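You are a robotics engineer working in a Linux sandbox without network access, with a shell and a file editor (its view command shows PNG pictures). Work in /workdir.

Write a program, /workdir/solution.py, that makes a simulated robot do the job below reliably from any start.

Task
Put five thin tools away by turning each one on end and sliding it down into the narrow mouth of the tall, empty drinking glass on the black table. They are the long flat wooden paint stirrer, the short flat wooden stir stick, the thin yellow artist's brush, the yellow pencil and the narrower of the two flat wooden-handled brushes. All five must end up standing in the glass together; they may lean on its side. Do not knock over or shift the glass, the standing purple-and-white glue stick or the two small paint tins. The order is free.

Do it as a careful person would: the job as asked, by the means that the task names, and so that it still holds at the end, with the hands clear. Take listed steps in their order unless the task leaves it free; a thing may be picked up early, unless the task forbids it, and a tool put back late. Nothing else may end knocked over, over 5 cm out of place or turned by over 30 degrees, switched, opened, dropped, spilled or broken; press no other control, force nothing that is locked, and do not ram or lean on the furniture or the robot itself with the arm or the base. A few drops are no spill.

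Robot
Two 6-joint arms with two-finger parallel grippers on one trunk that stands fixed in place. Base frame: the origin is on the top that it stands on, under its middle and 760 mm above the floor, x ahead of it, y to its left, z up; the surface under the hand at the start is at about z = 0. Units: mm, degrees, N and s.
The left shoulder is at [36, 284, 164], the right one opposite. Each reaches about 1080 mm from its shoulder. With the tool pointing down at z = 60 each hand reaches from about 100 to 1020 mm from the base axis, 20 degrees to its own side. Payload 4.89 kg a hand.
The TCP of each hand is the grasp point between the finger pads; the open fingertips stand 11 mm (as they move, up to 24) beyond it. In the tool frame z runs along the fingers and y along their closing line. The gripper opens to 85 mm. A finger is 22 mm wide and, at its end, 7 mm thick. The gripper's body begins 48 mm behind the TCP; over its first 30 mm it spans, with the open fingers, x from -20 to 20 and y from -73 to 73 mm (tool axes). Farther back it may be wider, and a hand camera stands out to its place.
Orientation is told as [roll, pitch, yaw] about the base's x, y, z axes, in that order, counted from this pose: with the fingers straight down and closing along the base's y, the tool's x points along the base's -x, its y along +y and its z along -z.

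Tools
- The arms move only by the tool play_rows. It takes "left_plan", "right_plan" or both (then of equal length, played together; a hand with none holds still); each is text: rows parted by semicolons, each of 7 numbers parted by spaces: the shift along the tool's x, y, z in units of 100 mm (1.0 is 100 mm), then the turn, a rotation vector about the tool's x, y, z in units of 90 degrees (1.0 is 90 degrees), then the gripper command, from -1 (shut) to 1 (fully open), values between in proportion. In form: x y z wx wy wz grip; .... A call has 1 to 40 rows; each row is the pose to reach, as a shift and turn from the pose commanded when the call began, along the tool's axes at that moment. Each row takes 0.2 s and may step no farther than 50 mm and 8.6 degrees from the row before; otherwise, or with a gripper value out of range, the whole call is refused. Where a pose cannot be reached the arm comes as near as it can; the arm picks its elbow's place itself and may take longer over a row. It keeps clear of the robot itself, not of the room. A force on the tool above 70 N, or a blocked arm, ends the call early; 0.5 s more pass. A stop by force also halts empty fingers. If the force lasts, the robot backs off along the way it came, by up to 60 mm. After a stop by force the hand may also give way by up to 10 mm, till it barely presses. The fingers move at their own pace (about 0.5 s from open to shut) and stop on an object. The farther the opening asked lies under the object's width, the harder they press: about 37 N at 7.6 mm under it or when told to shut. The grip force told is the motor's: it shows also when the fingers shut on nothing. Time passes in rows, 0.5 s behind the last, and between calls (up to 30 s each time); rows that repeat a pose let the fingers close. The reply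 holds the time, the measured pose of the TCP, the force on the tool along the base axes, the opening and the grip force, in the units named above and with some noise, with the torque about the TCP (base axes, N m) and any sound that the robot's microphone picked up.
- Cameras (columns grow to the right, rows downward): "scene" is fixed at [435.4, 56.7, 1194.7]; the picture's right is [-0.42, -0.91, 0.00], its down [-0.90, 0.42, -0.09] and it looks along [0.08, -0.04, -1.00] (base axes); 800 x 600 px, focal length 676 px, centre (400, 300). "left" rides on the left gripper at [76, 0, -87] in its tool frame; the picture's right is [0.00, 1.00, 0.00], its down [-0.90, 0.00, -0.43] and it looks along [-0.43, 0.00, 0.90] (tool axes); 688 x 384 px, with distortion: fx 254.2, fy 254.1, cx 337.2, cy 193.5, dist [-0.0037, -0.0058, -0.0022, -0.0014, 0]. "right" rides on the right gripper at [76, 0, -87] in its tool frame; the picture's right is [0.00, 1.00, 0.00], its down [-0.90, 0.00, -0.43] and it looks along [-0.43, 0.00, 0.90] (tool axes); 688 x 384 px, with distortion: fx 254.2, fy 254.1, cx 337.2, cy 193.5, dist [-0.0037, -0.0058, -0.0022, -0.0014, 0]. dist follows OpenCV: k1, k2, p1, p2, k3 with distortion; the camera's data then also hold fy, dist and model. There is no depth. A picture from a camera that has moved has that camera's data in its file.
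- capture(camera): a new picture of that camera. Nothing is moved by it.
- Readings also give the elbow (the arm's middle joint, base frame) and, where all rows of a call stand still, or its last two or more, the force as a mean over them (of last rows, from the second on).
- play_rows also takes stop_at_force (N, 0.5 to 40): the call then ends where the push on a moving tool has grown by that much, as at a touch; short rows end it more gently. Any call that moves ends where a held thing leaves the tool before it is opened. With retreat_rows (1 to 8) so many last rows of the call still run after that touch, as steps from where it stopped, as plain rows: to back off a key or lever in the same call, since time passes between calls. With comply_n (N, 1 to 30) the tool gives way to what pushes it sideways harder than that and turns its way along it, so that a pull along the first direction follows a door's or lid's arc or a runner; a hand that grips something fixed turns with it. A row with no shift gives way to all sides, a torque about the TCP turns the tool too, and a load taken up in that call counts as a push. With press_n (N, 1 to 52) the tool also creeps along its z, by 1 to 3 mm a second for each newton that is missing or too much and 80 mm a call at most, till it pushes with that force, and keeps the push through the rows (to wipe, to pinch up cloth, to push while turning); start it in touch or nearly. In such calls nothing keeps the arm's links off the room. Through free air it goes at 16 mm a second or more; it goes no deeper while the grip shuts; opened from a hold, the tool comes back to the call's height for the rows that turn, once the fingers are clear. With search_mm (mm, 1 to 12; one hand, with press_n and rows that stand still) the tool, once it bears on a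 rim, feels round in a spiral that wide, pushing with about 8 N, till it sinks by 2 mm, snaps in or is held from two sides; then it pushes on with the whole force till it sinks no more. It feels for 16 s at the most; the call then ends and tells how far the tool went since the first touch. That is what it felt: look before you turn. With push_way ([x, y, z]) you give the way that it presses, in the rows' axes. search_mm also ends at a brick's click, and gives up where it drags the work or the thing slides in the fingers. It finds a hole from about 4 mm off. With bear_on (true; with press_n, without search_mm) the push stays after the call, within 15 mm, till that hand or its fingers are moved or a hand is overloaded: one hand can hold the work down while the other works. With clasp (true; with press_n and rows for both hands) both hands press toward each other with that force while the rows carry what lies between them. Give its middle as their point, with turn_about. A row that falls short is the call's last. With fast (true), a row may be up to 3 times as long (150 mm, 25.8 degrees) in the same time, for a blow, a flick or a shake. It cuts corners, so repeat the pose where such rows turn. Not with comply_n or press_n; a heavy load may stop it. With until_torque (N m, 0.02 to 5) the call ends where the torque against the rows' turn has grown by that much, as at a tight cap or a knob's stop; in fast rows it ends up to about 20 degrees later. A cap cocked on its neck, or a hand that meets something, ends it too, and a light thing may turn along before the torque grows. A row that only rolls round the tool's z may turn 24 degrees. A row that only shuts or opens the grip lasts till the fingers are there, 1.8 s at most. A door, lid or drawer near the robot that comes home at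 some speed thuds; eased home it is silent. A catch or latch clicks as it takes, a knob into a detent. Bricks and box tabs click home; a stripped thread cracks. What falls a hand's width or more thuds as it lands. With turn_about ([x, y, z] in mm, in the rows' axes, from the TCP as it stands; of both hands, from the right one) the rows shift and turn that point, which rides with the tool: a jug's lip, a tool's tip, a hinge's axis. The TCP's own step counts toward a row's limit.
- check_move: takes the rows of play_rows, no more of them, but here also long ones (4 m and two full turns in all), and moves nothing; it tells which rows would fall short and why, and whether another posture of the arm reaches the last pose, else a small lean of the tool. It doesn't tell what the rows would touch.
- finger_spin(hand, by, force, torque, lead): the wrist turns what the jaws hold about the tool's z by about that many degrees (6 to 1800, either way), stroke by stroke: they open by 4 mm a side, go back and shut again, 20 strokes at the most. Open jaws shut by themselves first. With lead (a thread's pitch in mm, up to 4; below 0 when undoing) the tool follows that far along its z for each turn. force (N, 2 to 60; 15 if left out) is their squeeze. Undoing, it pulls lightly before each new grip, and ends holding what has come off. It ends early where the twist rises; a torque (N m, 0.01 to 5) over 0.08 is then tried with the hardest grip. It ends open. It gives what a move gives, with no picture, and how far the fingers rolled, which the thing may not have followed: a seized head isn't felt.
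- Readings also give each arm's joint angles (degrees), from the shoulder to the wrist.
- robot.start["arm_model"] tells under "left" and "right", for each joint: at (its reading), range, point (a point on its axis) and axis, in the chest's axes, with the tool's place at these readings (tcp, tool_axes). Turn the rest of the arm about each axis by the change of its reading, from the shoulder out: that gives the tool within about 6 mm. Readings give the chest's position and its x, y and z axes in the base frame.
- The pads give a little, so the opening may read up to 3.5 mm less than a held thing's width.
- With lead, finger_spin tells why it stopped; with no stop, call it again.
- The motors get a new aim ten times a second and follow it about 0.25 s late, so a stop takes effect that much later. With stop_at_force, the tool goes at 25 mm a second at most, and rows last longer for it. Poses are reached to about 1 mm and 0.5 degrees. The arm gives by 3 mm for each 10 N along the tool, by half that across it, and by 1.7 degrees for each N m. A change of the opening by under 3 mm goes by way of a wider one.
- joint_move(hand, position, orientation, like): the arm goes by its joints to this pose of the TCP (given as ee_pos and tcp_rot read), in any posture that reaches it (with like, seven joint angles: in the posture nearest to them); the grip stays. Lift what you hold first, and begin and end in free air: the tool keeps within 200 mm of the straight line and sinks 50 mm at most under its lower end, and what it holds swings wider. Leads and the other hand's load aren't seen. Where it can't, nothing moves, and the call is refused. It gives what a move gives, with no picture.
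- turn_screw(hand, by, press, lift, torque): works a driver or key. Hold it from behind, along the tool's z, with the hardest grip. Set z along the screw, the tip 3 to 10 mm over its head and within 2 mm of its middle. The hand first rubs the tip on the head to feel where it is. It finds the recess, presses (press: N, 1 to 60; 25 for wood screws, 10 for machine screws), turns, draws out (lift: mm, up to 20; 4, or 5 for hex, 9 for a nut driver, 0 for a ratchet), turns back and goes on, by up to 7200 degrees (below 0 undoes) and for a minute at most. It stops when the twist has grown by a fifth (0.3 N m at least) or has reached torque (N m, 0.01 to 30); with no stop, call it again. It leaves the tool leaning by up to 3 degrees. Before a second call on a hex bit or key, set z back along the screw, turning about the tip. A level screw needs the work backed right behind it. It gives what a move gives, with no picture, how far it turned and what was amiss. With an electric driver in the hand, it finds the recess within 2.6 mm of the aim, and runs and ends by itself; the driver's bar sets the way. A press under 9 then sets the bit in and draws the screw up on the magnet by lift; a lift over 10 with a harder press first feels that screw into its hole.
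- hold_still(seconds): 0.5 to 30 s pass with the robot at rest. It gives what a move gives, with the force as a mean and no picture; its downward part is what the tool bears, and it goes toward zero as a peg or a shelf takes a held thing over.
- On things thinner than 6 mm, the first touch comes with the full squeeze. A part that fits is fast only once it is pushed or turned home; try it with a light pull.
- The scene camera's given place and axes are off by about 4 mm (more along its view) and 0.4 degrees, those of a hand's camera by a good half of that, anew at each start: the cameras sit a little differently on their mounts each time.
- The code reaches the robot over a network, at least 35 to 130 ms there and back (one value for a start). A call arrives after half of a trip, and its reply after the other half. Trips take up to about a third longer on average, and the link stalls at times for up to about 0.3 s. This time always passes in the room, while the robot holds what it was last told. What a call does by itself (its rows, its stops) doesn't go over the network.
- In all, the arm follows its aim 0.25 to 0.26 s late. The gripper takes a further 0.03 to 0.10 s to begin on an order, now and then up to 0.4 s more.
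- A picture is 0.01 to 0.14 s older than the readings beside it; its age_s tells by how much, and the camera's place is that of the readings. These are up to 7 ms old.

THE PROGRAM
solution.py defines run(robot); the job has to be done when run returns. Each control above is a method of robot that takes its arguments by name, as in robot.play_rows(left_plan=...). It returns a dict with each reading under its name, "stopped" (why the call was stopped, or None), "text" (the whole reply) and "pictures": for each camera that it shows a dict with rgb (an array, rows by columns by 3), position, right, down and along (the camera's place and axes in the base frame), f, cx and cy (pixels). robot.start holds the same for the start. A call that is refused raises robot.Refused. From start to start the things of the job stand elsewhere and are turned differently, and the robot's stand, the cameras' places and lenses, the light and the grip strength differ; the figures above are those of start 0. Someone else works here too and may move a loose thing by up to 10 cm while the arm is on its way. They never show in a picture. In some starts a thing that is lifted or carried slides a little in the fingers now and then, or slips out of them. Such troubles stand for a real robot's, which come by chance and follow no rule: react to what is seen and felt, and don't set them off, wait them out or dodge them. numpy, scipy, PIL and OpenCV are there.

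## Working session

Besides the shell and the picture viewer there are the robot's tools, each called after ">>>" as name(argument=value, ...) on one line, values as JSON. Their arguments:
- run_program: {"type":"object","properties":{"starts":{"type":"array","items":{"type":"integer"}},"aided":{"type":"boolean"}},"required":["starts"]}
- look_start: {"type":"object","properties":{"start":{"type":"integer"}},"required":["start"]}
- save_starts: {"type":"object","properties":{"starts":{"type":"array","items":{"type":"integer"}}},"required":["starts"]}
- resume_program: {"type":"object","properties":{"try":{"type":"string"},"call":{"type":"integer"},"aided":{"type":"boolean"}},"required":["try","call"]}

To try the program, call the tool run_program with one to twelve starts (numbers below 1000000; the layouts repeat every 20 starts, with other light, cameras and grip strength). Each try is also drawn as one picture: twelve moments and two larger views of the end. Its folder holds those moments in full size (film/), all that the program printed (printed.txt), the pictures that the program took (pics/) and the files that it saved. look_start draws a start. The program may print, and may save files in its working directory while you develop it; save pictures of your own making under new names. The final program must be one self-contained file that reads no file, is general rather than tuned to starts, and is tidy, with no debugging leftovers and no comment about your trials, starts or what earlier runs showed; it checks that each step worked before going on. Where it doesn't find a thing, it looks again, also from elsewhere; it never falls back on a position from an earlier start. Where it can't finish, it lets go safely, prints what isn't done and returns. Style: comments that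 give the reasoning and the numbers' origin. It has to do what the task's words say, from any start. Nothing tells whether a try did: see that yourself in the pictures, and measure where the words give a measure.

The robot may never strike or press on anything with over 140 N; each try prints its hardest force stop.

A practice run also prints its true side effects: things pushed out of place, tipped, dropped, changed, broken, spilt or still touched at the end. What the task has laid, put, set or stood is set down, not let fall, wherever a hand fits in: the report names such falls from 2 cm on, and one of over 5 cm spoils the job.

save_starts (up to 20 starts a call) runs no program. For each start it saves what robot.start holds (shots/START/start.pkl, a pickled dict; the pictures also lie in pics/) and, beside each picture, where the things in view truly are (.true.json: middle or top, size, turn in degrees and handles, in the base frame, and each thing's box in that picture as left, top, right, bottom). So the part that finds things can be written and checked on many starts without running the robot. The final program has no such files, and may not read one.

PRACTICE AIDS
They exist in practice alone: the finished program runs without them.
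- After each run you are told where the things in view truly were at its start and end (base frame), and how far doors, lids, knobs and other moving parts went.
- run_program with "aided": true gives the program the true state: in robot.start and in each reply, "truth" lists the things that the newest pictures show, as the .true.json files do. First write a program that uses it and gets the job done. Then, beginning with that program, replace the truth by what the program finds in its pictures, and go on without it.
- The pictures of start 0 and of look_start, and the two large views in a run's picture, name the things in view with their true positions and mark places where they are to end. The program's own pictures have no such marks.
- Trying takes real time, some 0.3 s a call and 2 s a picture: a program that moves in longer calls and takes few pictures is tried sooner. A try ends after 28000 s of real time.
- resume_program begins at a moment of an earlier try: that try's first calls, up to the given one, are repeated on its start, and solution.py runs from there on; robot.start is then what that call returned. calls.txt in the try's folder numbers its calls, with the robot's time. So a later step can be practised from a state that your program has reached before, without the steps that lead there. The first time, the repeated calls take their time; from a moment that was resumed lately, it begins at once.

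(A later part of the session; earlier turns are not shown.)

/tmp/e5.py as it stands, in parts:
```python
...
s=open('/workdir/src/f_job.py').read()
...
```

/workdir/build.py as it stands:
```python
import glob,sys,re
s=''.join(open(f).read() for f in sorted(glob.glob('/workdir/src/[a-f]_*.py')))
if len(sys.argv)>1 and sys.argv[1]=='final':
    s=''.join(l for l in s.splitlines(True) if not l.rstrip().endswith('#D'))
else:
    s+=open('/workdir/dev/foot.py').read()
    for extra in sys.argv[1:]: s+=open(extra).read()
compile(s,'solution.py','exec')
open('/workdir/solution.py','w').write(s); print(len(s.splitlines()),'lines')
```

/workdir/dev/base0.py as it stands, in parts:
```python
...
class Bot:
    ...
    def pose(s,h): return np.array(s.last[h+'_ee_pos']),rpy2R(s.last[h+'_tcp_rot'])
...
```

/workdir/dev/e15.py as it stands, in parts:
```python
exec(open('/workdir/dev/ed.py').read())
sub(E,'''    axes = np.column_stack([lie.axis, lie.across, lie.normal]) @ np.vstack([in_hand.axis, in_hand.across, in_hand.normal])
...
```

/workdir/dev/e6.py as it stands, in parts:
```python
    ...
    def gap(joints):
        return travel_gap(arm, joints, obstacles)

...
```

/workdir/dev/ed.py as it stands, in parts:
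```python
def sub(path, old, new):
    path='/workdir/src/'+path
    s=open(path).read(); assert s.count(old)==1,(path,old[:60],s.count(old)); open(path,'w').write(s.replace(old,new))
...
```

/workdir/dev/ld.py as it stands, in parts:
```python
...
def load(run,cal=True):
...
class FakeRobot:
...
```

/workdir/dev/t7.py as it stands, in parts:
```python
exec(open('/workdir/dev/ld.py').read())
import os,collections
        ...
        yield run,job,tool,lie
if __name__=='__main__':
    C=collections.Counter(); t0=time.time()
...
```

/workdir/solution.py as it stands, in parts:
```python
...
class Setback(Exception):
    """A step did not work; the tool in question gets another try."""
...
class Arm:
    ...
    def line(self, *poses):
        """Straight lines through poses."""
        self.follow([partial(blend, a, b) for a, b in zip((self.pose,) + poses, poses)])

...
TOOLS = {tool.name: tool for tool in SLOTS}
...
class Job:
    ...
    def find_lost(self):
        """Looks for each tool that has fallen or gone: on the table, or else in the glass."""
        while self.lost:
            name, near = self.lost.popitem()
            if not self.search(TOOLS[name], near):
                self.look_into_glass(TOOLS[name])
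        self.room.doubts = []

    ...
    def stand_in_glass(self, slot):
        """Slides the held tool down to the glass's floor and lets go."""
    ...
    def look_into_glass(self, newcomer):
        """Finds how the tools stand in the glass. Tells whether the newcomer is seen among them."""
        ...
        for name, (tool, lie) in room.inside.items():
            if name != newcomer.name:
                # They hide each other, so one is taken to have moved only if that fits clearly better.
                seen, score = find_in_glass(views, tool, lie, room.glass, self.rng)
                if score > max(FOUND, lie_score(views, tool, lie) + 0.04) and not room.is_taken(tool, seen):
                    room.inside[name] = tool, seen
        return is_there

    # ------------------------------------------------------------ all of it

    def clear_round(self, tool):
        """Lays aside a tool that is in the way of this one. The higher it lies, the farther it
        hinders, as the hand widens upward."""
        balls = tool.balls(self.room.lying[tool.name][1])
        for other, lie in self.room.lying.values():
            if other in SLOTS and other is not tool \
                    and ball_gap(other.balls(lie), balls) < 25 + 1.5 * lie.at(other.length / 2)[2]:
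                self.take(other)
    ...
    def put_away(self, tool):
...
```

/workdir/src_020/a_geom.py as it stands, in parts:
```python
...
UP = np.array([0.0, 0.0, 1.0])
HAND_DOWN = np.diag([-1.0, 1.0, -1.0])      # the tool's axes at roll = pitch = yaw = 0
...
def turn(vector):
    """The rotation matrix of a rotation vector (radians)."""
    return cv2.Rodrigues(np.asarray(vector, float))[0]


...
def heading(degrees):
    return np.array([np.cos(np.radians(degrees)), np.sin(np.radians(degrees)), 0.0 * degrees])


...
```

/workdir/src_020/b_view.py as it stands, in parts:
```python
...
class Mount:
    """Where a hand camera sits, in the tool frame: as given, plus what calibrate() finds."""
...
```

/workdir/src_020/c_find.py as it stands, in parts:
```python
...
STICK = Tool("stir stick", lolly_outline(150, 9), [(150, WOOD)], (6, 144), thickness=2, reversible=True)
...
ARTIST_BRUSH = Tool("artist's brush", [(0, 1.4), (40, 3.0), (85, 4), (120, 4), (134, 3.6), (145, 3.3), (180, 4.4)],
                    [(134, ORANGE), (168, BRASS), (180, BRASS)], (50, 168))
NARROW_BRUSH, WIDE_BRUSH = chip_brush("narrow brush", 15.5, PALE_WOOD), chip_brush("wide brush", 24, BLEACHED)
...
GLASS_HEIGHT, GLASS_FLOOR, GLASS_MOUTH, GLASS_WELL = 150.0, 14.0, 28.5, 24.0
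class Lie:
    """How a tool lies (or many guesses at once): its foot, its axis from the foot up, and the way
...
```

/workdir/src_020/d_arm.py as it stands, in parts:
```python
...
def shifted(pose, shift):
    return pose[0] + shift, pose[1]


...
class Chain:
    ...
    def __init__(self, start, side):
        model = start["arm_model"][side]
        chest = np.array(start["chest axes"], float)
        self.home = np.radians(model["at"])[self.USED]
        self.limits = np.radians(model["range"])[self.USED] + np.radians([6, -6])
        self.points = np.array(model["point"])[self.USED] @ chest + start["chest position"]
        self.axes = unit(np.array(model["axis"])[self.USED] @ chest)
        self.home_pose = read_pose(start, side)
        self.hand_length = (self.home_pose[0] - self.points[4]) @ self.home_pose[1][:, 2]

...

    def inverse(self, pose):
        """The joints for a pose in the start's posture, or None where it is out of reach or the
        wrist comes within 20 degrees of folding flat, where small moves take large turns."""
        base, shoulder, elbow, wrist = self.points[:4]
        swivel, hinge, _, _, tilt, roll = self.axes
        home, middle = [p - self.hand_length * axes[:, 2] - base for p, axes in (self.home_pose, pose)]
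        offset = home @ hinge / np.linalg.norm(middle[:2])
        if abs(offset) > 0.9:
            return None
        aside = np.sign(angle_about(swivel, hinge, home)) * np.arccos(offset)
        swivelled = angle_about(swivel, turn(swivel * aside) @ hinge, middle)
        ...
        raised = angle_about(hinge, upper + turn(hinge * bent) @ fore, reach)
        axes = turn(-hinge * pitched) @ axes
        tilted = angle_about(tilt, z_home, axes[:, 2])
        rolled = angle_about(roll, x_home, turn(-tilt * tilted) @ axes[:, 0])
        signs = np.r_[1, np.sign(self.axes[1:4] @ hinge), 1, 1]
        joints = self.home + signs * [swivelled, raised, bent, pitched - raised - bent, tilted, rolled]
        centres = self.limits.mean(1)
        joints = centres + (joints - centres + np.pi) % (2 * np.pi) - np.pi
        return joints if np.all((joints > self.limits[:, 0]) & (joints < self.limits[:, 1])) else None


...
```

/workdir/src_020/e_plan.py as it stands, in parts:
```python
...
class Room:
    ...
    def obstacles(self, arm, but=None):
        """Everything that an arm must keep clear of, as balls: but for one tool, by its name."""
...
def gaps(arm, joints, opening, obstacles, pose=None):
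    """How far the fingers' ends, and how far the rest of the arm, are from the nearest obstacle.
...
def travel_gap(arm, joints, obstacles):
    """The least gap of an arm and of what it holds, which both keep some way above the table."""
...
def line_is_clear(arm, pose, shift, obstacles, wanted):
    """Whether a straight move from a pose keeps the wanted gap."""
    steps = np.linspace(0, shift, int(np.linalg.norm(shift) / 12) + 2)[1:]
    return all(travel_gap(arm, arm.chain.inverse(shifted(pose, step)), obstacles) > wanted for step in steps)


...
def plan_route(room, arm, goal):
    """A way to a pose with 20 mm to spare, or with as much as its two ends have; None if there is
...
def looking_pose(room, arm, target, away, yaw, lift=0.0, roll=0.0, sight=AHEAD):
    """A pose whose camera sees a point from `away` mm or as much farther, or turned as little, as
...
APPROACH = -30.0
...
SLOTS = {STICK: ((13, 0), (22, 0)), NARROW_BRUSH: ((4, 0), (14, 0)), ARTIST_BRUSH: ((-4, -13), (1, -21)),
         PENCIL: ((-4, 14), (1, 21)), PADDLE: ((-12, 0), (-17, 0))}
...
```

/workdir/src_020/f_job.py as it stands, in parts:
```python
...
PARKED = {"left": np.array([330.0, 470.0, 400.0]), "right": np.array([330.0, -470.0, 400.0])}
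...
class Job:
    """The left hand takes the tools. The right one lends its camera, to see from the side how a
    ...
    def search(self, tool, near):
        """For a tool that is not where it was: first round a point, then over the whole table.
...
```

```bash
cd /workdir && python3 - <<'E'
import glob,re
for f in sorted(glob.glob('runs/01[2-8]*/log.txt')):
    name=None; cur=None; rows=[]
    for l in open(f):
        if '=====' in l: name=l.split('===== ')[1].strip()
        if name!='pencil': continue
        if ' grasp ' in l and 'cover' in l:
            m=re.search(r'grasp (\w+) (\w+) \(\w+, (\d+), \(?([\d.]+)',l); cur=[' '.join(m.groups()) if m else l[:40]]; rows.append(cur)
        if cur is None: continue
        if ' down ' in l: cur.append(re.sub(r'\s+',' ',l[7:].strip()).split(']')[0]+']')
        if ' shut ' in l: cur.append('t'+l.split()[0]+' shut '+l.split()[2])
        if ' in hand ' in l:
            m=re.search(r'\] \[([^\]]*)\] mid',l); cur.append('inh '+(re.sub(r'\s+',' ',m.group(1)) if m else ''))
        if 'INJECT' in l: cur.append('INJ')
        if 'SETBACK' in l: cur.append('SB'+l.split()[0])
    for r in rows: print(f.split('/')[1][:3],f.split('/')[1][9:],' | '.join(r)[:140])
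E
```

```text
012 11  392.4 grasp True True (False, 76, np.in | down [ 0.28 -0.3 -0.25] | t402.6 shut 7.1 | inh 0.57 0.36 0.04 0.57 0. 0.94
012 12  383.2 grasp True True (False, 76, np.in | down [-0.76 -0.22 -0.25] | t394.1 shut 6.5 | inh  0.42 0.01 -0.52 0.42 -0.02 0.31
012 13  389.0 grasp True False (False, 76, np.f | down [-0.96 -0.49 -0.35] | t402.9 shut 7.6 | SB406.4
012 13  440.2 grasp True False (False, 76, np.f
012 13  483.4 grasp True False (False, 76, np.f | down [ 0.33 -0.36 -0.55] | t496.8 shut 7.6 | inh -0.1 0.99 0.12 -0.1 0. -0.13
012 14  463.8 grasp True True (False, 76, np.in
012 14  498.4 grasp True True (False, 76, np.in | down [ 0.54 -1.01 -0.55] | t512.7 shut 7.0 | SB513.8 | lay down mid [292. 42. 3.9]
012 14  544.0 grasp True False (False, 76, np.f | down [-0.07 1.01 1.05] | t558.6 shut 7.5 | inh  0.3 -0.35 1.32 0.3 -0.39 2.67
012 15  368.7 grasp True False (False, 76, np.f | down [ 0.57 0.66 -0.35] | t381.9 shut 7.6 | inh  0.55 -0.37 0.75 0.56 -0.46 -0.21
012 7  545.7 grasp True True (False, 76, np.in | down [-0.24 0.98 -0.45] | t558.9 shut 7.0 | inh  0.7 -3.08 -0.76 0.75 -0.1 1.67
013 0  600.5 grasp True True (False, 76, np.in | down [-0.28 0.49 -0.35] | t614.2 shut 6.7 | inh -0.79 -0.95 -0.34 -0.78 -1.22 0.75 | INJ | SB641.
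013 0  676.3 grasp True True (False, 76, np.in | down [-0.04 0.41 -0.35] | t688.2 shut 6.6 | inh  0.05 0.37 -0. 0.05 0.02 1.29
013 14  494.1 grasp True True (False, 76, np.in | down [-0.4 0.45 -0.25] | t509.2 shut 6.8 | INJ | SB517.4
013 14  542.4 grasp True True (False, 76, np.in | down [ 0.07 -0.62 -0.45] | t552.5 shut 6.3 | inh -0.66 0. -8.58 -0.3 -1.67 2.43
013 18  490.4 grasp True False (False, 76, np.f | down [ 2.63 0.5 -0.35] | t501.1 shut 7.7 | INJ | SB513.3
013 19  571.7 grasp True True (False, 76, np.in | down [ 0.7 0.34 -0.25] | t583.7 shut 7.2 | INJ | SB595.2
013 19  622.7 grasp True True (False, 76, np.in | down [-1.01 -0.07 -0.45] | t635.9 shut 6.6 | inh -0.31 -0.38 2.32 -0.3 0.01 0.31
013 2  409.8 grasp False False (False, 90, np.
013 2  478.5 grasp False False (False, 90, np. | down [-0.71 -0.09 -0.4 ] | t493.3 shut 7.5 | lay down mid [742. 168. 3.9]
013 2  513.2 grasp True False (False, 76, np.f | down [ 0.74 -0.45 -0.35] | t522.9 shut 7.4 | INJ | SB532.9
013 2  558.8 grasp True True (False, 76, np.in | down [ 0.25 -0.35 -0.25] | t568.4 shut 7.4 | inh -0.68 0.01 -0.45 -0.67 0.38 0.71
013 7  731.4 grasp True True (False, 76, np.in | down [-0.74 0.3 -0.25] | t744.6 shut 6.7 | INJ | SB757.8
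014 1  823.2 grasp True False (False, 76, np.f | down [ 0.98 -0.78 -0.45] | t835.2 shut 7.8 | inh -0.76 -0.26 0.2 -0.76 -0.18 -0.22
014 19  731.7 grasp True True (False, 76, np.in | down [ 0.19 -0.31 -0.35] | t745.5 shut 7.1 | INJ | SB757.2
014 19  786.5 grasp False False (False, 90, np. | down [ 0.36 0.01 -0.3 ] | t806.0 shut 7.2 | lay down mid [670. 204. 3.9]
014 19  840.0 grasp True False (False, 76, np.f | down [ 0.16 0.01 -0.45] | t854.0 shut 7.2 | inh -0.95 -0.46 0.81 -0.95 -0.27 0.15
014 2  561.0 grasp False False (False, 90, np.
014 2  641.9 grasp False False (False, 90, np. | down [ 0.33 0.26 -0.3 ] | t665.0 shut 7.1 | lay down mid [706. 186. 3.9]
014 2  685.3 grasp True False (False, 76, np.f | down [ 0.36 0.29 -0.35] | t697.8 shut 7.3 | INJ | SB707.5
014 2  734.3 grasp True False (False, 76, np.f | down [ 0.55 -0.03 -0.35] | t748.8 shut 7.6 | inh  0.68 0.42 -4.59 0.75 0.08 0.33
014 7  645.6 grasp True True (False, 76, np.in | down [-1.33 -0.98 -0.35] | t659.1 shut 6.6 | INJ | SB672.5
015 101  689.4 grasp True False (False, 76, np.f | down [ 0.7 -0.43 -0.35] | t701.8 shut 7.6 | inh -0.11 -0.63 0.86 -0.11 -0.11 0.24
015 103  591.4 grasp True False (False, 76, np.f
015 103  640.4 grasp True False (False, 69, np.f | down [ 0.19 -0.09 -0.45] | t653.9 shut 7.7 | inh -0.31 -0. -0.18 -0.31 -0. -0.98
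015 104  661.2 grasp True False (False, 76, np.f | down [ 0.01 -0.16 -0.25] | t676.8 shut 7.7 | inh -0.06 -0.02 0.45 -0.06 -0.03 -0.12
015 108  730.8 grasp True False (False, 76, np.f | down [ 0.72 -1.14 -0.35] | t744.8 shut 7.7 | SB745.8 | SB746.8
015 108  777.1 grasp True False (False, 76, np.f | down [ 0.24 0.86 -0.35] | t790.6 shut 7.6 | inh  0.78 -1.39 0.72 0.78 -0.14 0.64 | inh  0.12 -0.4
015 116  750.2 grasp True False (False, 76, np.f | down [-0.1 0.77 -0.35] | t762.3 shut 7.5 | inh  0.38 -0.44 0.32 0.38 -0.09 0.07 | inh -0.09 -0.68
015 119  911.5 grasp True True (False, 76, np.in | down [ 0.01 -0.05 -0.25] | t926.8 shut 6.8 | inh -0.08 -0.13 0.04 -0.07 -1.21 1.48
017 112 1397.2 grasp True True (False, 76, np.in | down [ 0.13 -0.25 -0.35] | t1409.1 shut 6.4 | INJ | SB1419.7 | SB1685.1 | SB1822.1 | SB1963.0 | S
017 113  589.1 grasp True False (False, 76, np.f | down [ 0.16 0.41 -0.35] | t601.3 shut 7.8 | INJ | SB615.3
017 115  734.6 grasp True False (False, 76, np.f | down [-0.22 -1.17 -0.55] | t749.4 shut 7.6 | inh -0.58 0.02 1.02 -0.57 -0.01 -0.65
017 117  555.9 grasp True False (False, 76, np.f | down [-0.01 -0.56 -0.35] | t570.0 shut 7.9 | INJ | SB580.9
017 117  608.9 grasp True False (False, 76, np.f | down [-0.13 -0.13 -0.35] | t622.6 shut 7.5 | inh -0.18 -0.48 -2.44 -0.16 -0.53 -0.25
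017 118  663.8 grasp True False (False, 76, np.f | down [ 0.13 0.7 -0.35] | t677.3 shut 7.6 | INJ | SB688.6 | SB952.9 | SB1101.8 | SB1244.9 | SB1387
018 107 1371.0 grasp True True (False, 76, np.in | down [-0.7 -0.46 -0.35] | t1386.3 shut 6.6 | INJ | SB1398.8
018 111  742.1 grasp True True (False, 76, np.in | down [ 1.24 -0.02 -0.25] | t754.1 shut 6.9 | INJ | SB764.8
018 111  795.0 grasp True False (False, 62, np.f | down [ 0.06 -0.3 -0.35] | t806.9 shut 7.7 | inh -0.33 1.38 1.06 -0.29 -0.08 -1.98
018 112  706.1 grasp True True (False, 76, np.in | down [ 0.22 -0.45 -0.55] | t718.5 shut 6.8 | INJ | SB729.0
018 114 1465.4 grasp True True (False, 76, np.in | down [-0.24 -1.02 -0.35] | t1482.2 shut 6.9 | INJ | SB1491.9
018 114 1520.8 grasp False True (False, 90, np.i | down [ 0.38 -0.23 -0.5 ] | t1534.7 shut 6.8 | lay down mid [742. 168. 3.9]
018 114 1555.3 grasp True True (False, 76, np.in | down [-1.08 -0.23 -0.35] | t1571.0 shut 7.2 | inh -0.2 2.41 -0.08 -0.18 1.22 2.07
```

```bash
cd /workdir && cat dev/ld.py | head -60; ls shots | tr '\n' ' '; python3 - <<'E'
for r,a,b in (('020_start308',140,166),('022_start325',145,185)):
    L=[l.split() for l in open(f'/workdir/runs/{r}/calls.txt')]
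    t=0;out=[]
    for l in L:
        n=int(l[0]);tt=float(l[1])
        if a<=n<=b: out.append(f"{n}:{'C' if l[3]=='capture' else round(tt-t,1)}")
        t=tt
    print(r,' '.join(out))
E
ls runs/020_start308/pics | grep png | tr '\n' ' '; cat runs/020_start308/pics/152_right.json
```

```text
import glob,pickle,sys,time
for f in sorted(glob.glob('/workdir/src/[a-f]_*.py')): exec(compile(open(f).read(),f,'exec'))
np.set_printoptions(suppress=True,precision=2,linewidth=200)
def rpy2R(a): return Rotation.from_euler('xyz',a,degrees=True).as_matrix()@HAND_DOWN
def load(run,cal=True):
    M={'left':Mount(),'right':Mount()}; V=[]
    for f in sorted(glob.glob(run+'/[0-9]*.pkl'),key=lambda f:int(f.split('/')[-1].split('_')[0])):
        r=pickle.load(open(f,'rb')); h,c=list(r['pictures'].items())[0]
        if h=='scene': continue
        s=r['state']; v=View(c,(np.array(s[h+'_ee_pos']),rpy2R(s[h+'_tcp_rot'])),s[h+'_opening'],M[h])
        v.tag=f.split('/')[-1][:-4]; v.hand=h; v.truth={t['name']:t for t in r.get('truth',[])}; V.append(v)
    import os
    if cal:
        if os.path.exists('/workdir/cache/'+run.split('/')[-1]+'.npy'):
            for m,e in zip(M.values(),np.load('/workdir/cache/'+run.split('/')[-1]+'.npy')): m.adjust(e)
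        else:
            t=time.time(); n=calibrate([v for v in V if 'survey' in v.tag][:16],list(M.values())); print('cal',n,[m.error for m in M.values()],time.time()-t)
            try: np.save('/workdir/cache/'+run.split('/')[-1]+'.npy',[m.error for m in M.values()])
            except OSError: pass
    return V
def save(name,ims,cols):
    ims=[np.clip(i if i.ndim==3 else np.dstack([i]*3),0,255).astype(np.uint8) for i in ims]
    h=max(i.shape[0] for i in ims); w=max(i.shape[1] for i in ims)
    M=np.zeros((h*((len(ims)+cols-1)//cols),w*cols,3),np.uint8)
    for k,i in enumerate(ims): M[k//cols*h:k//cols*h+i.shape[0],k%cols*w:k%cols*w+i.shape[1]]=i
    cv2.imwrite('/workdir/pics/'+name,M[...,::-1])
LOG=print
DESC=lambda t,l: describe(t,l)
TN={STICK:'wooden stir stick',PADDLE:'wooden paint paddle',PENCIL:'pencil',ARTIST_BRUSH:'yellow artist brush',NARROW_BRUSH:'narrow chip brush'}
def describe(tool,lie): return f'mid {lie.at(tool.length/2).round(1)} yaw {bearing(lie.axis):.1f} tilt {np.degrees(np.arcsin(lie.axis[2])):.1f}'
def draw(v,tool,lie,im,sc=1,col=(0,255,0)):
    for s,sd in zip(tool.stations,tool.sides):
        q=(v.project(lie.at(s)+lie.across*sd*tool.half_width(s))[0]+.5)*sc-.5; cv2.circle(im,(int(q[0]),int(q[1])),1,col,-1)
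BY={t.name:t for t in list(SLOTS)+[WIDE_BRUSH]}
def know(run,v):
    k=pickle.load(open(run+'/'+v.tag+'.pkl','rb'))['know']
    un=lambda d:{n:((BY[n] if b else BY[n].upended),Lie(f,a,c)) for n,(b,f,a,c) in d.items()}
    return dict(k,inside=un(k['inside']),lying=un(k['lying']),held=un(k['held']))
def tru(vs,name):
    for v in vs[::-1]:
        t=v.truth.get(TN[BY[name]])
        if t: return f"|| {t['centre']} {t['yaw']} {t['tilt']}"
class FakeRobot:
    def __init__(s,n):
        s.start=pickle.load(open(f'/workdir/shots/{n%20}/start.pkl','rb'))
def world(run,v,rounds=None):
    """Job state as it was at view v"""
    n=int(run.split('start')[-1]); job=Job(FakeRobot(n)); k=know(run,v)
    st=pickle.load(open(run+'/'+v.tag+'.pkl','rb'))['state']
    for a in (job.hand,job.watcher): a.note(st)
    job.room.glass=k['glass']; job.room.lying=k['lying']; job.room.inside=k['inside']
    job.hand.held=list(k['held'].values())[0] if k['held'] else None
    line=[l for l in open(run+'/log.txt') if ' round {' in l][0]
    job.room.round=eval(line.split(' round ')[1].replace('array','np.array'))
    return job
0 1 10 11 12 13 14 15 16 17 18 19 2 3 4 5 6 7 8 9 020_start308 140:3.0 141:1.4 142:0.9 143:1.5 144:6.6 145:8.1 146:C 147:8.3 148:7.9 149:C 150:C 151:1.2 152:0.9 153:1.0 154:8.4 155:2.9 156:1.4 157:1.2 158:1.6 159:7.9 160:8.7 161:C 162:3.7 163:C 164:1.9 165:2.8 166:1.0
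022_start325 145:C 146:C 147:1.2 148:1.0 149:1.0 150:0.9 151:1.0 152:8.4 153:2.6 154:1.4 155:1.0 156:1.6 157:8.5 158:5.9 159:C 160:3.3 161:C 162:3.4 163:2.3 164:1.0 165:C 166:1.2 167:1.0 168:1.0 169:1.0 170:1.0 171:3.2 172:1.4 173:1.0 174:1.2 175:2.5 176:2.0 177:2.6 178:1.0 179:1.4 180:1.1 181:3.2 182:C 183:4.0 184:C 185:2.1
000_left.png 000_right.png 000_scene.png 004_right.png 007_right.png 009_right.png 012_right.png 015_right.png 019_left.png 022_left.png 025_left.png 027_left.png 030_left.png 033_left.png 035_left.png 038_left.png 041_left.png 043_left.png 046_left.png 049_left.png 051_left.png 056_left.png 069_right.png 071_right.png 072_left.png 085_left.png 088_right.png 090_left.png 094_left.png 096_left.png 101_left.png 120_left.png 122_left.png 127_left.png 137_right.png 140_right.png 141_left.png 150_left.png 152_right.png 154_left.png 158_left.png 160_left.png 164_left.png 177_right.png 180_right.png 181_left.png 194_left.png 196_left.png 200_left.png 211_right.png 214_right.png 215_left.png 222_left.png 224_right.png 226_left.png 230_left.png 232_left.png 236_left.png 247_right.png 249_right.png 250_left.png 259_left.png 261_right.png 263_left.png {"position": [433.9, 11.0, 373.2], "right": [-0.8649, 0.5021, -0.0035], "down": [0.2965, 0.5164, 0.8034], "along": [0.4051, 0.6937, -0.5954], "f": 254.2, "cx": 337.2, "cy": 193.5, "fy": 254.1, "dist": [-0.0037, -0.0058, -0.0022, -0.0014, 0], "model": "radial", "age_s": 0.05}
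```

```bash
cd /workdir && cat > dev/noway.py <<'E'
exec(open('/workdir/dev/ld.py').read())
import json
def campose(f):
    c=json.load(open(f)); A=np.column_stack([c['right'],c['down'],c['along']])@Mount.AXES.T
    u,_,vt=np.linalg.svd(A); A=u@vt
    return np.array(c['position'])-A@Mount.PLACE,A
def put(arm,pose): arm.pose=pose; arm.joints=arm.chain.inverse(pose)
def setup(n,glass,stand,tins,left,right):
    job=Job(FakeRobot(n)); room=job.room; room.glass=np.array(glass,float)
    room.round['stand']=[np.array(stand,float)]; room.round['tin']=[np.array(t,float) for t in tins]
    put(job.watcher,campose(right)); put(job.hand,campose(left))
    B=turn(UP*np.radians(APPROACH))[:2,:2]
    for tool in (STICK,NARROW_BRUSH,ARTIST_BRUSH):
        e=np.c_[room.glass+np.array(SLOTS[tool])@B.T,[GLASS_FLOOR,GLASS_HEIGHT]]
        room.inside[tool.name]=tool,Lie(e[0],e[1]-e[0],heading(APPROACH+90))
    return job,room.inside[ARTIST_BRUSH.name][1]
if __name__=='__main__':
    d='/workdir/runs/020_start308/pics/'
    job,lie=setup(308,(561,231),(554,-166),[(450,230),(780,50)],d+'181_left.json',d+'180_right.json')
    h=job.hand; print(h.pose[0],h.pose[1][:,2],np.degrees(h.joints))
    for down in (45,50,55,60,65):
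        p=shifted(campose(d+'181_left.json'),-(194-14+25+14-14)*lie.axis+0*UP); p=shifted(p,-down*p[1][:,2]); put(h,p); h.opening=16; h.asked=85
        ob=job.room.obstacles(h)
        print(down,p[0],np.degrees(h.joints),[round(travel_gap(h,h.chain.inverse(shifted(p,z*UP)),ob),1) for z in (0,10,20,30,50,80,110)])
        g=looking_pose(job.room,h,np.r_[job.room.glass,110],250,APPROACH,22)
        print(' goal',g[0],np.degrees(h.chain.inverse(g)),plan_route(job.room,h,g) is not None,plan_route(job.room,h,(PARKED['left'],HAND_DOWN)) is not None)
E
python3 dev/noway.py
```

```text
[529.05 204.99 394.29] [ 0.84 -0.47 -0.28] [ -7.26 -15.85 137.56 191.99  55.18 -15.14]AttributeError: 'NoneType' object has no attribute 'degrees'

The above exception was the direct cause of the following exception:

Traceback (most recent call last):
  File "/workdir/dev/noway.py", line 24, in <module>
    print(down,p[0],np.degrees(h.joints),[round(travel_gap(h,h.chain.inverse(shifted(p,z*UP)),ob),1) for z in (0,10,20,30,50,80,110)])
                    ~~~~~~~~~~^^^^^^^^^^
TypeError: loop of ufunc does not support argument 0 of type NoneType which has no callable degrees method
```

```bash
cd /workdir && cat > dev/noway2.py <<'E'
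__name__='x'
exec(open('/workdir/dev/noway.py').read())
d='/workdir/runs/020_start308/pics/'
job,lie=setup(308,(561,231),(554,-166),[(450,230),(780,50)],d+'181_left.json',d+'180_right.json')
h=job.hand; print(np.degrees(h.chain.limits).T)
L=h.chain.limits.copy(); p0=campose(d+'181_left.json')
h.chain.limits=L+np.radians([-30,30])
for down in (0,25,55):
  for z in (0,30,60,120):
    p=shifted(p0,-205*lie.axis); p=shifted(p,-down*p[1][:,2]+z*UP); j=h.chain.inverse(p)
    print(down,z,p[0],None if j is None else np.degrees(j), None if j is None else np.array(gaps(h,j,85,job.room.obstacles(h))))
print(FakeRobot(8).start['arm_model']['left']['range'])
E
python3 dev/noway2.py
```

```text
[[-164.  -89.    8.  -60. -164. -169.]
 [ 164.  106.  158.  267.  164.  169.]]
0 0 [528.55 219.17 189.78] [-10.51  23.79 150.56 243.81  52.13 -16.53] [23.35 36.84]
0 30 [528.55 219.17 219.78] [-10.51  15.72 150.27 235.44  52.13 -16.53] [29.58 54.41]
0 60 [528.55 219.17 249.78] [-10.51   8.07 149.37 226.9   52.13 -16.53] [43.83 36.54]
0 120 [528.55 219.17 309.78] [-10.51  -4.94 145.94 210.46  52.13 -16.53] [33.54  7.32]
25 0 [507.59 230.89 196.71] [-14.47  20.8  154.81 243.88  48.44 -18.38] [39.19 48.51]
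25 30 [507.59 230.89 226.71] [-14.47  11.5  154.3  234.07  48.44 -18.38] [54.47 61.23]
25 60 [507.59 230.89 256.71] [-14.47   2.87 153.1  224.24  48.44 -18.38] [60.72 36.54]
25 120 [507.59 230.89 316.71] [-14.47 -11.16 148.98 206.1   48.44 -18.38] [33.51 13.87]
55 0 [482.43 244.96 205.02] [-20.44  16.44 160.18 242.61  42.93 -21.62] [61.   69.61]
55 30 [482.43 244.96 235.02] [-20.44   4.92 159.24 230.17  42.93 -21.62] [82.27 65.54]
55 60 [482.43 244.96 265.02] [-20.44  -5.28 157.52 218.24  42.93 -21.62] [61.14 45.57]
55 120 [482.43 244.96 325.02] [-20.44 -20.39 152.34 197.96  42.93 -21.62] [38.33 34.49]
[[-170.0, 170.0], [-95.0, 112.0], [0.0, 0.0], [2.0, 164.0], [-66.0, 273.0], [-170.0, 170.0], [-175.0, 175.0]]
```

```bash
cd /workdir && cat dev/ed.py && python3 - <<'E'
exec(open('/workdir/dev/ed.py').read())
import glob
def anysub(a,b):
    fs=[f for f in sorted(glob.glob('/workdir/src/[a-f]_*.py')) if a in open(f).read()]
    assert len(fs)==1,(a,fs); s=open(fs[0]).read(); assert s.count(a)==1,a
    open(fs[0],'w').write(s.replace(a,b))
anysub('''np.radians(model["range"])[self.USED] + np.radians([6, -6])''','''np.radians(model["range"])[self.USED]''')
anysub('''    def inverse(self, pose):
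        """The joints for a pose in the start's posture, or None where it is out of reach or the
        wrist comes within 20 degrees of folding flat, where small moves take large turns."""''',
'''    def inverse(self, pose, spare=6):
        """The joints for a pose in the start's posture. None where it is out of reach, where a
        joint is within `spare` degrees of its stop, or where the wrist comes within 20 degrees of
        folding flat, as small moves take large turns there."""''')
anysub('''        return joints if np.all((joints > self.limits[:, 0]) & (joints < self.limits[:, 1])) else None''',
'''        return joints if np.all(np.abs(joints - centres) < self.limits[:, 1] - centres - np.radians(spare)) else None''')
anysub('''    """Whether a straight move from a pose keeps the wanted gap."""''',
'''    """Whether a straight move from a pose keeps the wanted gap. It may pass nearer to a joint's stop
    than a planned pose does: drawing back from a glass near the shoulder folds the elbow that far."""''')
anysub('''    return all(travel_gap(arm, arm.chain.inverse(shifted(pose, step)), obstacles) > wanted for step in steps)''',
'''    return all(travel_gap(arm, arm.chain.inverse(shifted(pose, step), spare=1), obstacles) > wanted for step in steps)''')
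E
grep -n "def put_away" -A48 src/f_*.py; grep -n "self.let_go(7)" -B2 -A5 src/f_*.py; grep -n "self.lost = {}" src/f_*.py; grep -n "limits" src/*.py dev/x*.py
```

```text
def sub(path, old, new):
    path='/workdir/src/'+path
    s=open(path).read(); assert s.count(old)==1,(path,old[:60],s.count(old)); open(path,'w').write(s.replace(old,new))
def cut(path, a, b, new):
    path='/workdir/src/'+path
    s=open(path).read(); assert s.count(a)==1,(path,a,s.count(a)); i=s.index(a); j=s.index(b,i) if b else len(s); open(path,'w').write(s[:i]+new+s[j:])
A,B,C,D,E,F='a_geom.py b_view.py c_find.py d_arm.py e_plan.py f_job.py'.split()
446:    def put_away(self, tool):
447-        room = self.room
448-        try:
449-            serves = self.take(tool)
450-        except NoRoom:
451-            self.clear_round(tool)
452-            raise
453-        if not serves:
454-            self.lay_down()
455-            if not self.take(tool):
456-                raise Setback("it cannot be held by its end")
457-        self.stand_in_glass(SLOTS[tool])
458-        if not self.look_into_glass(tool):
459-            # The others may hide it: it counts as inside if it is nowhere on the table.
460-            released = room.inside.pop(tool.name)
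461-            if self.search(tool, room.glass):
462-                raise Setback("it did not stay in the glass")
463-            room.inside[tool.name] = released
464-
465-    def recover(self):
466-        """After a setback: the hand comes free and empty, and what it has dropped is looked for."""
467-        hand, room = self.hand, self.room
468-        if hand.held and hand.is_empty:
469-            tool = hand.held[0]
470-            hand.held, self.lost[tool.name] = None, hand.pose[0]
471-            # Until it is found, it may as well have come to stand in the glass or against it.
472-            room.doubts = [cylinder_balls(room.glass, 45, GLASS_FLOOR + tool.length)]
473-        if hand.held:
474-            self.lay_down()
475-        elif hand.pose[0][2] < 260:
476-            hand.line(shifted(hand.pose, 60 * UP))
477-        self.find_lost()
478-
479-    def attempt(self, title, step, *arguments):
480-        """Tells whether a step went through."""
481-        try:
482-            step(*arguments)
483-        except (Setback, self.robot.Refused) as setback:
484-            print(f"{title}: {setback}")
485-            LOG('SETBACK', setback)  #D
486-            return False
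487-        return True
488-
489-    def do(self):
490-        room = self.room
491-        for _ in range(3):
492-            if room.glass is None or any(len(room.round[kind]) < count for kind, count in EXPECTED.items()):
493-                self.attempt("looking round", self.survey)
494-        if room.glass is None:
402-        else:
403-            raise Setback("its way into the glass is blocked")
404:        self.let_go(7)
405-        room.inside[tool.name] = tool, Lie(np.r_[reached.foot[:2], GLASS_FLOOR], reached.axis, reached.across)
406-        hand.line(shifted(hand.pose, -55 * hand.pose[1][:, 2]))
407-
408-    def look_into_glass(self, newcomer):
409-        """Finds how the tools stand in the glass. Tells whether the newcomer is seen among them."""
29:        self.lost = {}      # by a tool's name: round which point to look for it anew
src/d_arm.py:26:        self.limits = np.radians(model["range"])[self.USED]
src/d_arm.py:70:        centres = self.limits.mean(1)
src/d_arm.py:72:        return joints if np.all(np.abs(joints - centres) < self.limits[:, 1] - centres - np.radians(spare)) else None
```

```bash
cd /workdir && python3 - <<'E'
exec(open('/workdir/dev/ed.py').read())
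sub(F,'''        self.lost = {}      # by a tool's name: round which point to look for it anew
''','''        self.lost = {}      # by a tool's name: round which point to look for it anew
        self.unchecked = None       # a tool that was let go in the glass and not looked at since
''')
sub(F,'''reached.axis, reached.across)
        hand.line(shifted(hand.pose, -55''','''reached.axis, reached.across)
        self.unchecked = TOOLS[tool.name]
        hand.line(shifted(hand.pose, -55''')
sub(F,'''    def put_away(self, tool):
        room = self.room
        try:''','''    def put_away(self, tool):
        try:''')
sub(F,'''        self.stand_in_glass(SLOTS[tool])
        if not self.look_into_glass(tool):
            # The others may hide it: it counts as inside if it is nowhere on the table.
            released = room.inside.pop(tool.name)
            if self.search(tool, room.glass):
                raise Setback("it did not stay in the glass")
            room.inside[tool.name] = released
''','''        self.stand_in_glass(SLOTS[tool])
        self.check_release()
''')
sub(F,'''    # ------------------------------------------------------------ all of it
''','''    def check_release(self):
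        """Makes sure that the tool let go last has stayed in the glass."""
        room, tool = self.room, self.unchecked
        is_seen = self.look_into_glass(tool)
        self.unchecked = None
        if not is_seen:
            # The others may hide it: it counts as inside if it is nowhere on the table.
            released = room.inside.pop(tool.name)
            if self.search(tool, room.glass):
                raise Setback("it did not stay in the glass")
            room.inside[tool.name] = released

    # ------------------------------------------------------------ all of it
''')
sub(F,'''        """After a setback: the hand comes free and empty, and what it has dropped is looked for."""''',
'''        """After a setback: the hand comes free and empty, what it has dropped is looked for, and
        a check that was cut short is made up for."""''')
sub(F,'''            hand.line(shifted(hand.pose, 60 * UP))
        self.find_lost()
''','''            hand.line(shifted(hand.pose, 60 * UP))
        self.find_lost()
        if self.unchecked:
            self.check_release()
''')
E
cat > dev/noway3.py <<'E'
__name__='x'
exec(open('/workdir/dev/noway.py').read())
for run,n,glass,stand,tins in (('020_start308',308,(561,231),(554,-166),[(450,230),(780,50)]),('022_start325',325,(563,265),(554,-116),[(450,280),(780,100)])):
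    d='/workdir/runs/'+run+'/pics/'
    fs=sorted(glob.glob(d+'[0-9]*_*.json'),key=lambda f:int(f.split('/')[-1].split('_')[0]))
    prs=[(fs[i],fs[i+1]) for i in range(18,len(fs)-1) if 'right' in fs[i-1] and 'right' in fs[i] and 'left' in fs[i+1]]
    r,l=prs[2]
    job,lie=setup(n,glass,stand,tins,l,r); h=job.hand
    for deep in (195,205,210):
        p=shifted(campose(l),-deep*lie.axis); p=shifted(p,-55*p[1][:,2]); h.pose=p; h.joints=h.chain.inverse(p,-9); h.opening=16; h.asked=85
        g=looking_pose(job.room,h,np.r_[job.room.glass,110],250,APPROACH,22)
        print(run,l[-13:],p[0],np.degrees(h.joints)[2].round(1),'route',plan_route(job.room,h,g) is not None)
E
python3 dev/noway3.py; python3 build.py final; python3 dev/lint.py; diff final_020.py solution.py | grep -c '^[<>]'; awk 'length>120' solution.py
```

```text
020_start308 181_left.json [482.45 244.27 214.99] 159.9 route True
020_start308 181_left.json [482.43 244.96 205.02] 160.2 route True
020_start308 181_left.json [482.42 245.31 200.03] 160.3 route True
022_start325 177_left.json [490.93 280.48 214.77] 160.7 route True
022_start325 177_left.json [490.9  281.17 204.79] 161.0 route True
022_start325 177_left.json [490.89 281.51 199.8 ] 161.1 route True
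1828 lines
undefined top self
undefined top lie
unused global run
unused def run
43
```

```bash
cd /workdir && cp solution.py final_023.py && rm -rf src_023 && cp -r src src_023
```

```text
(no output)
```

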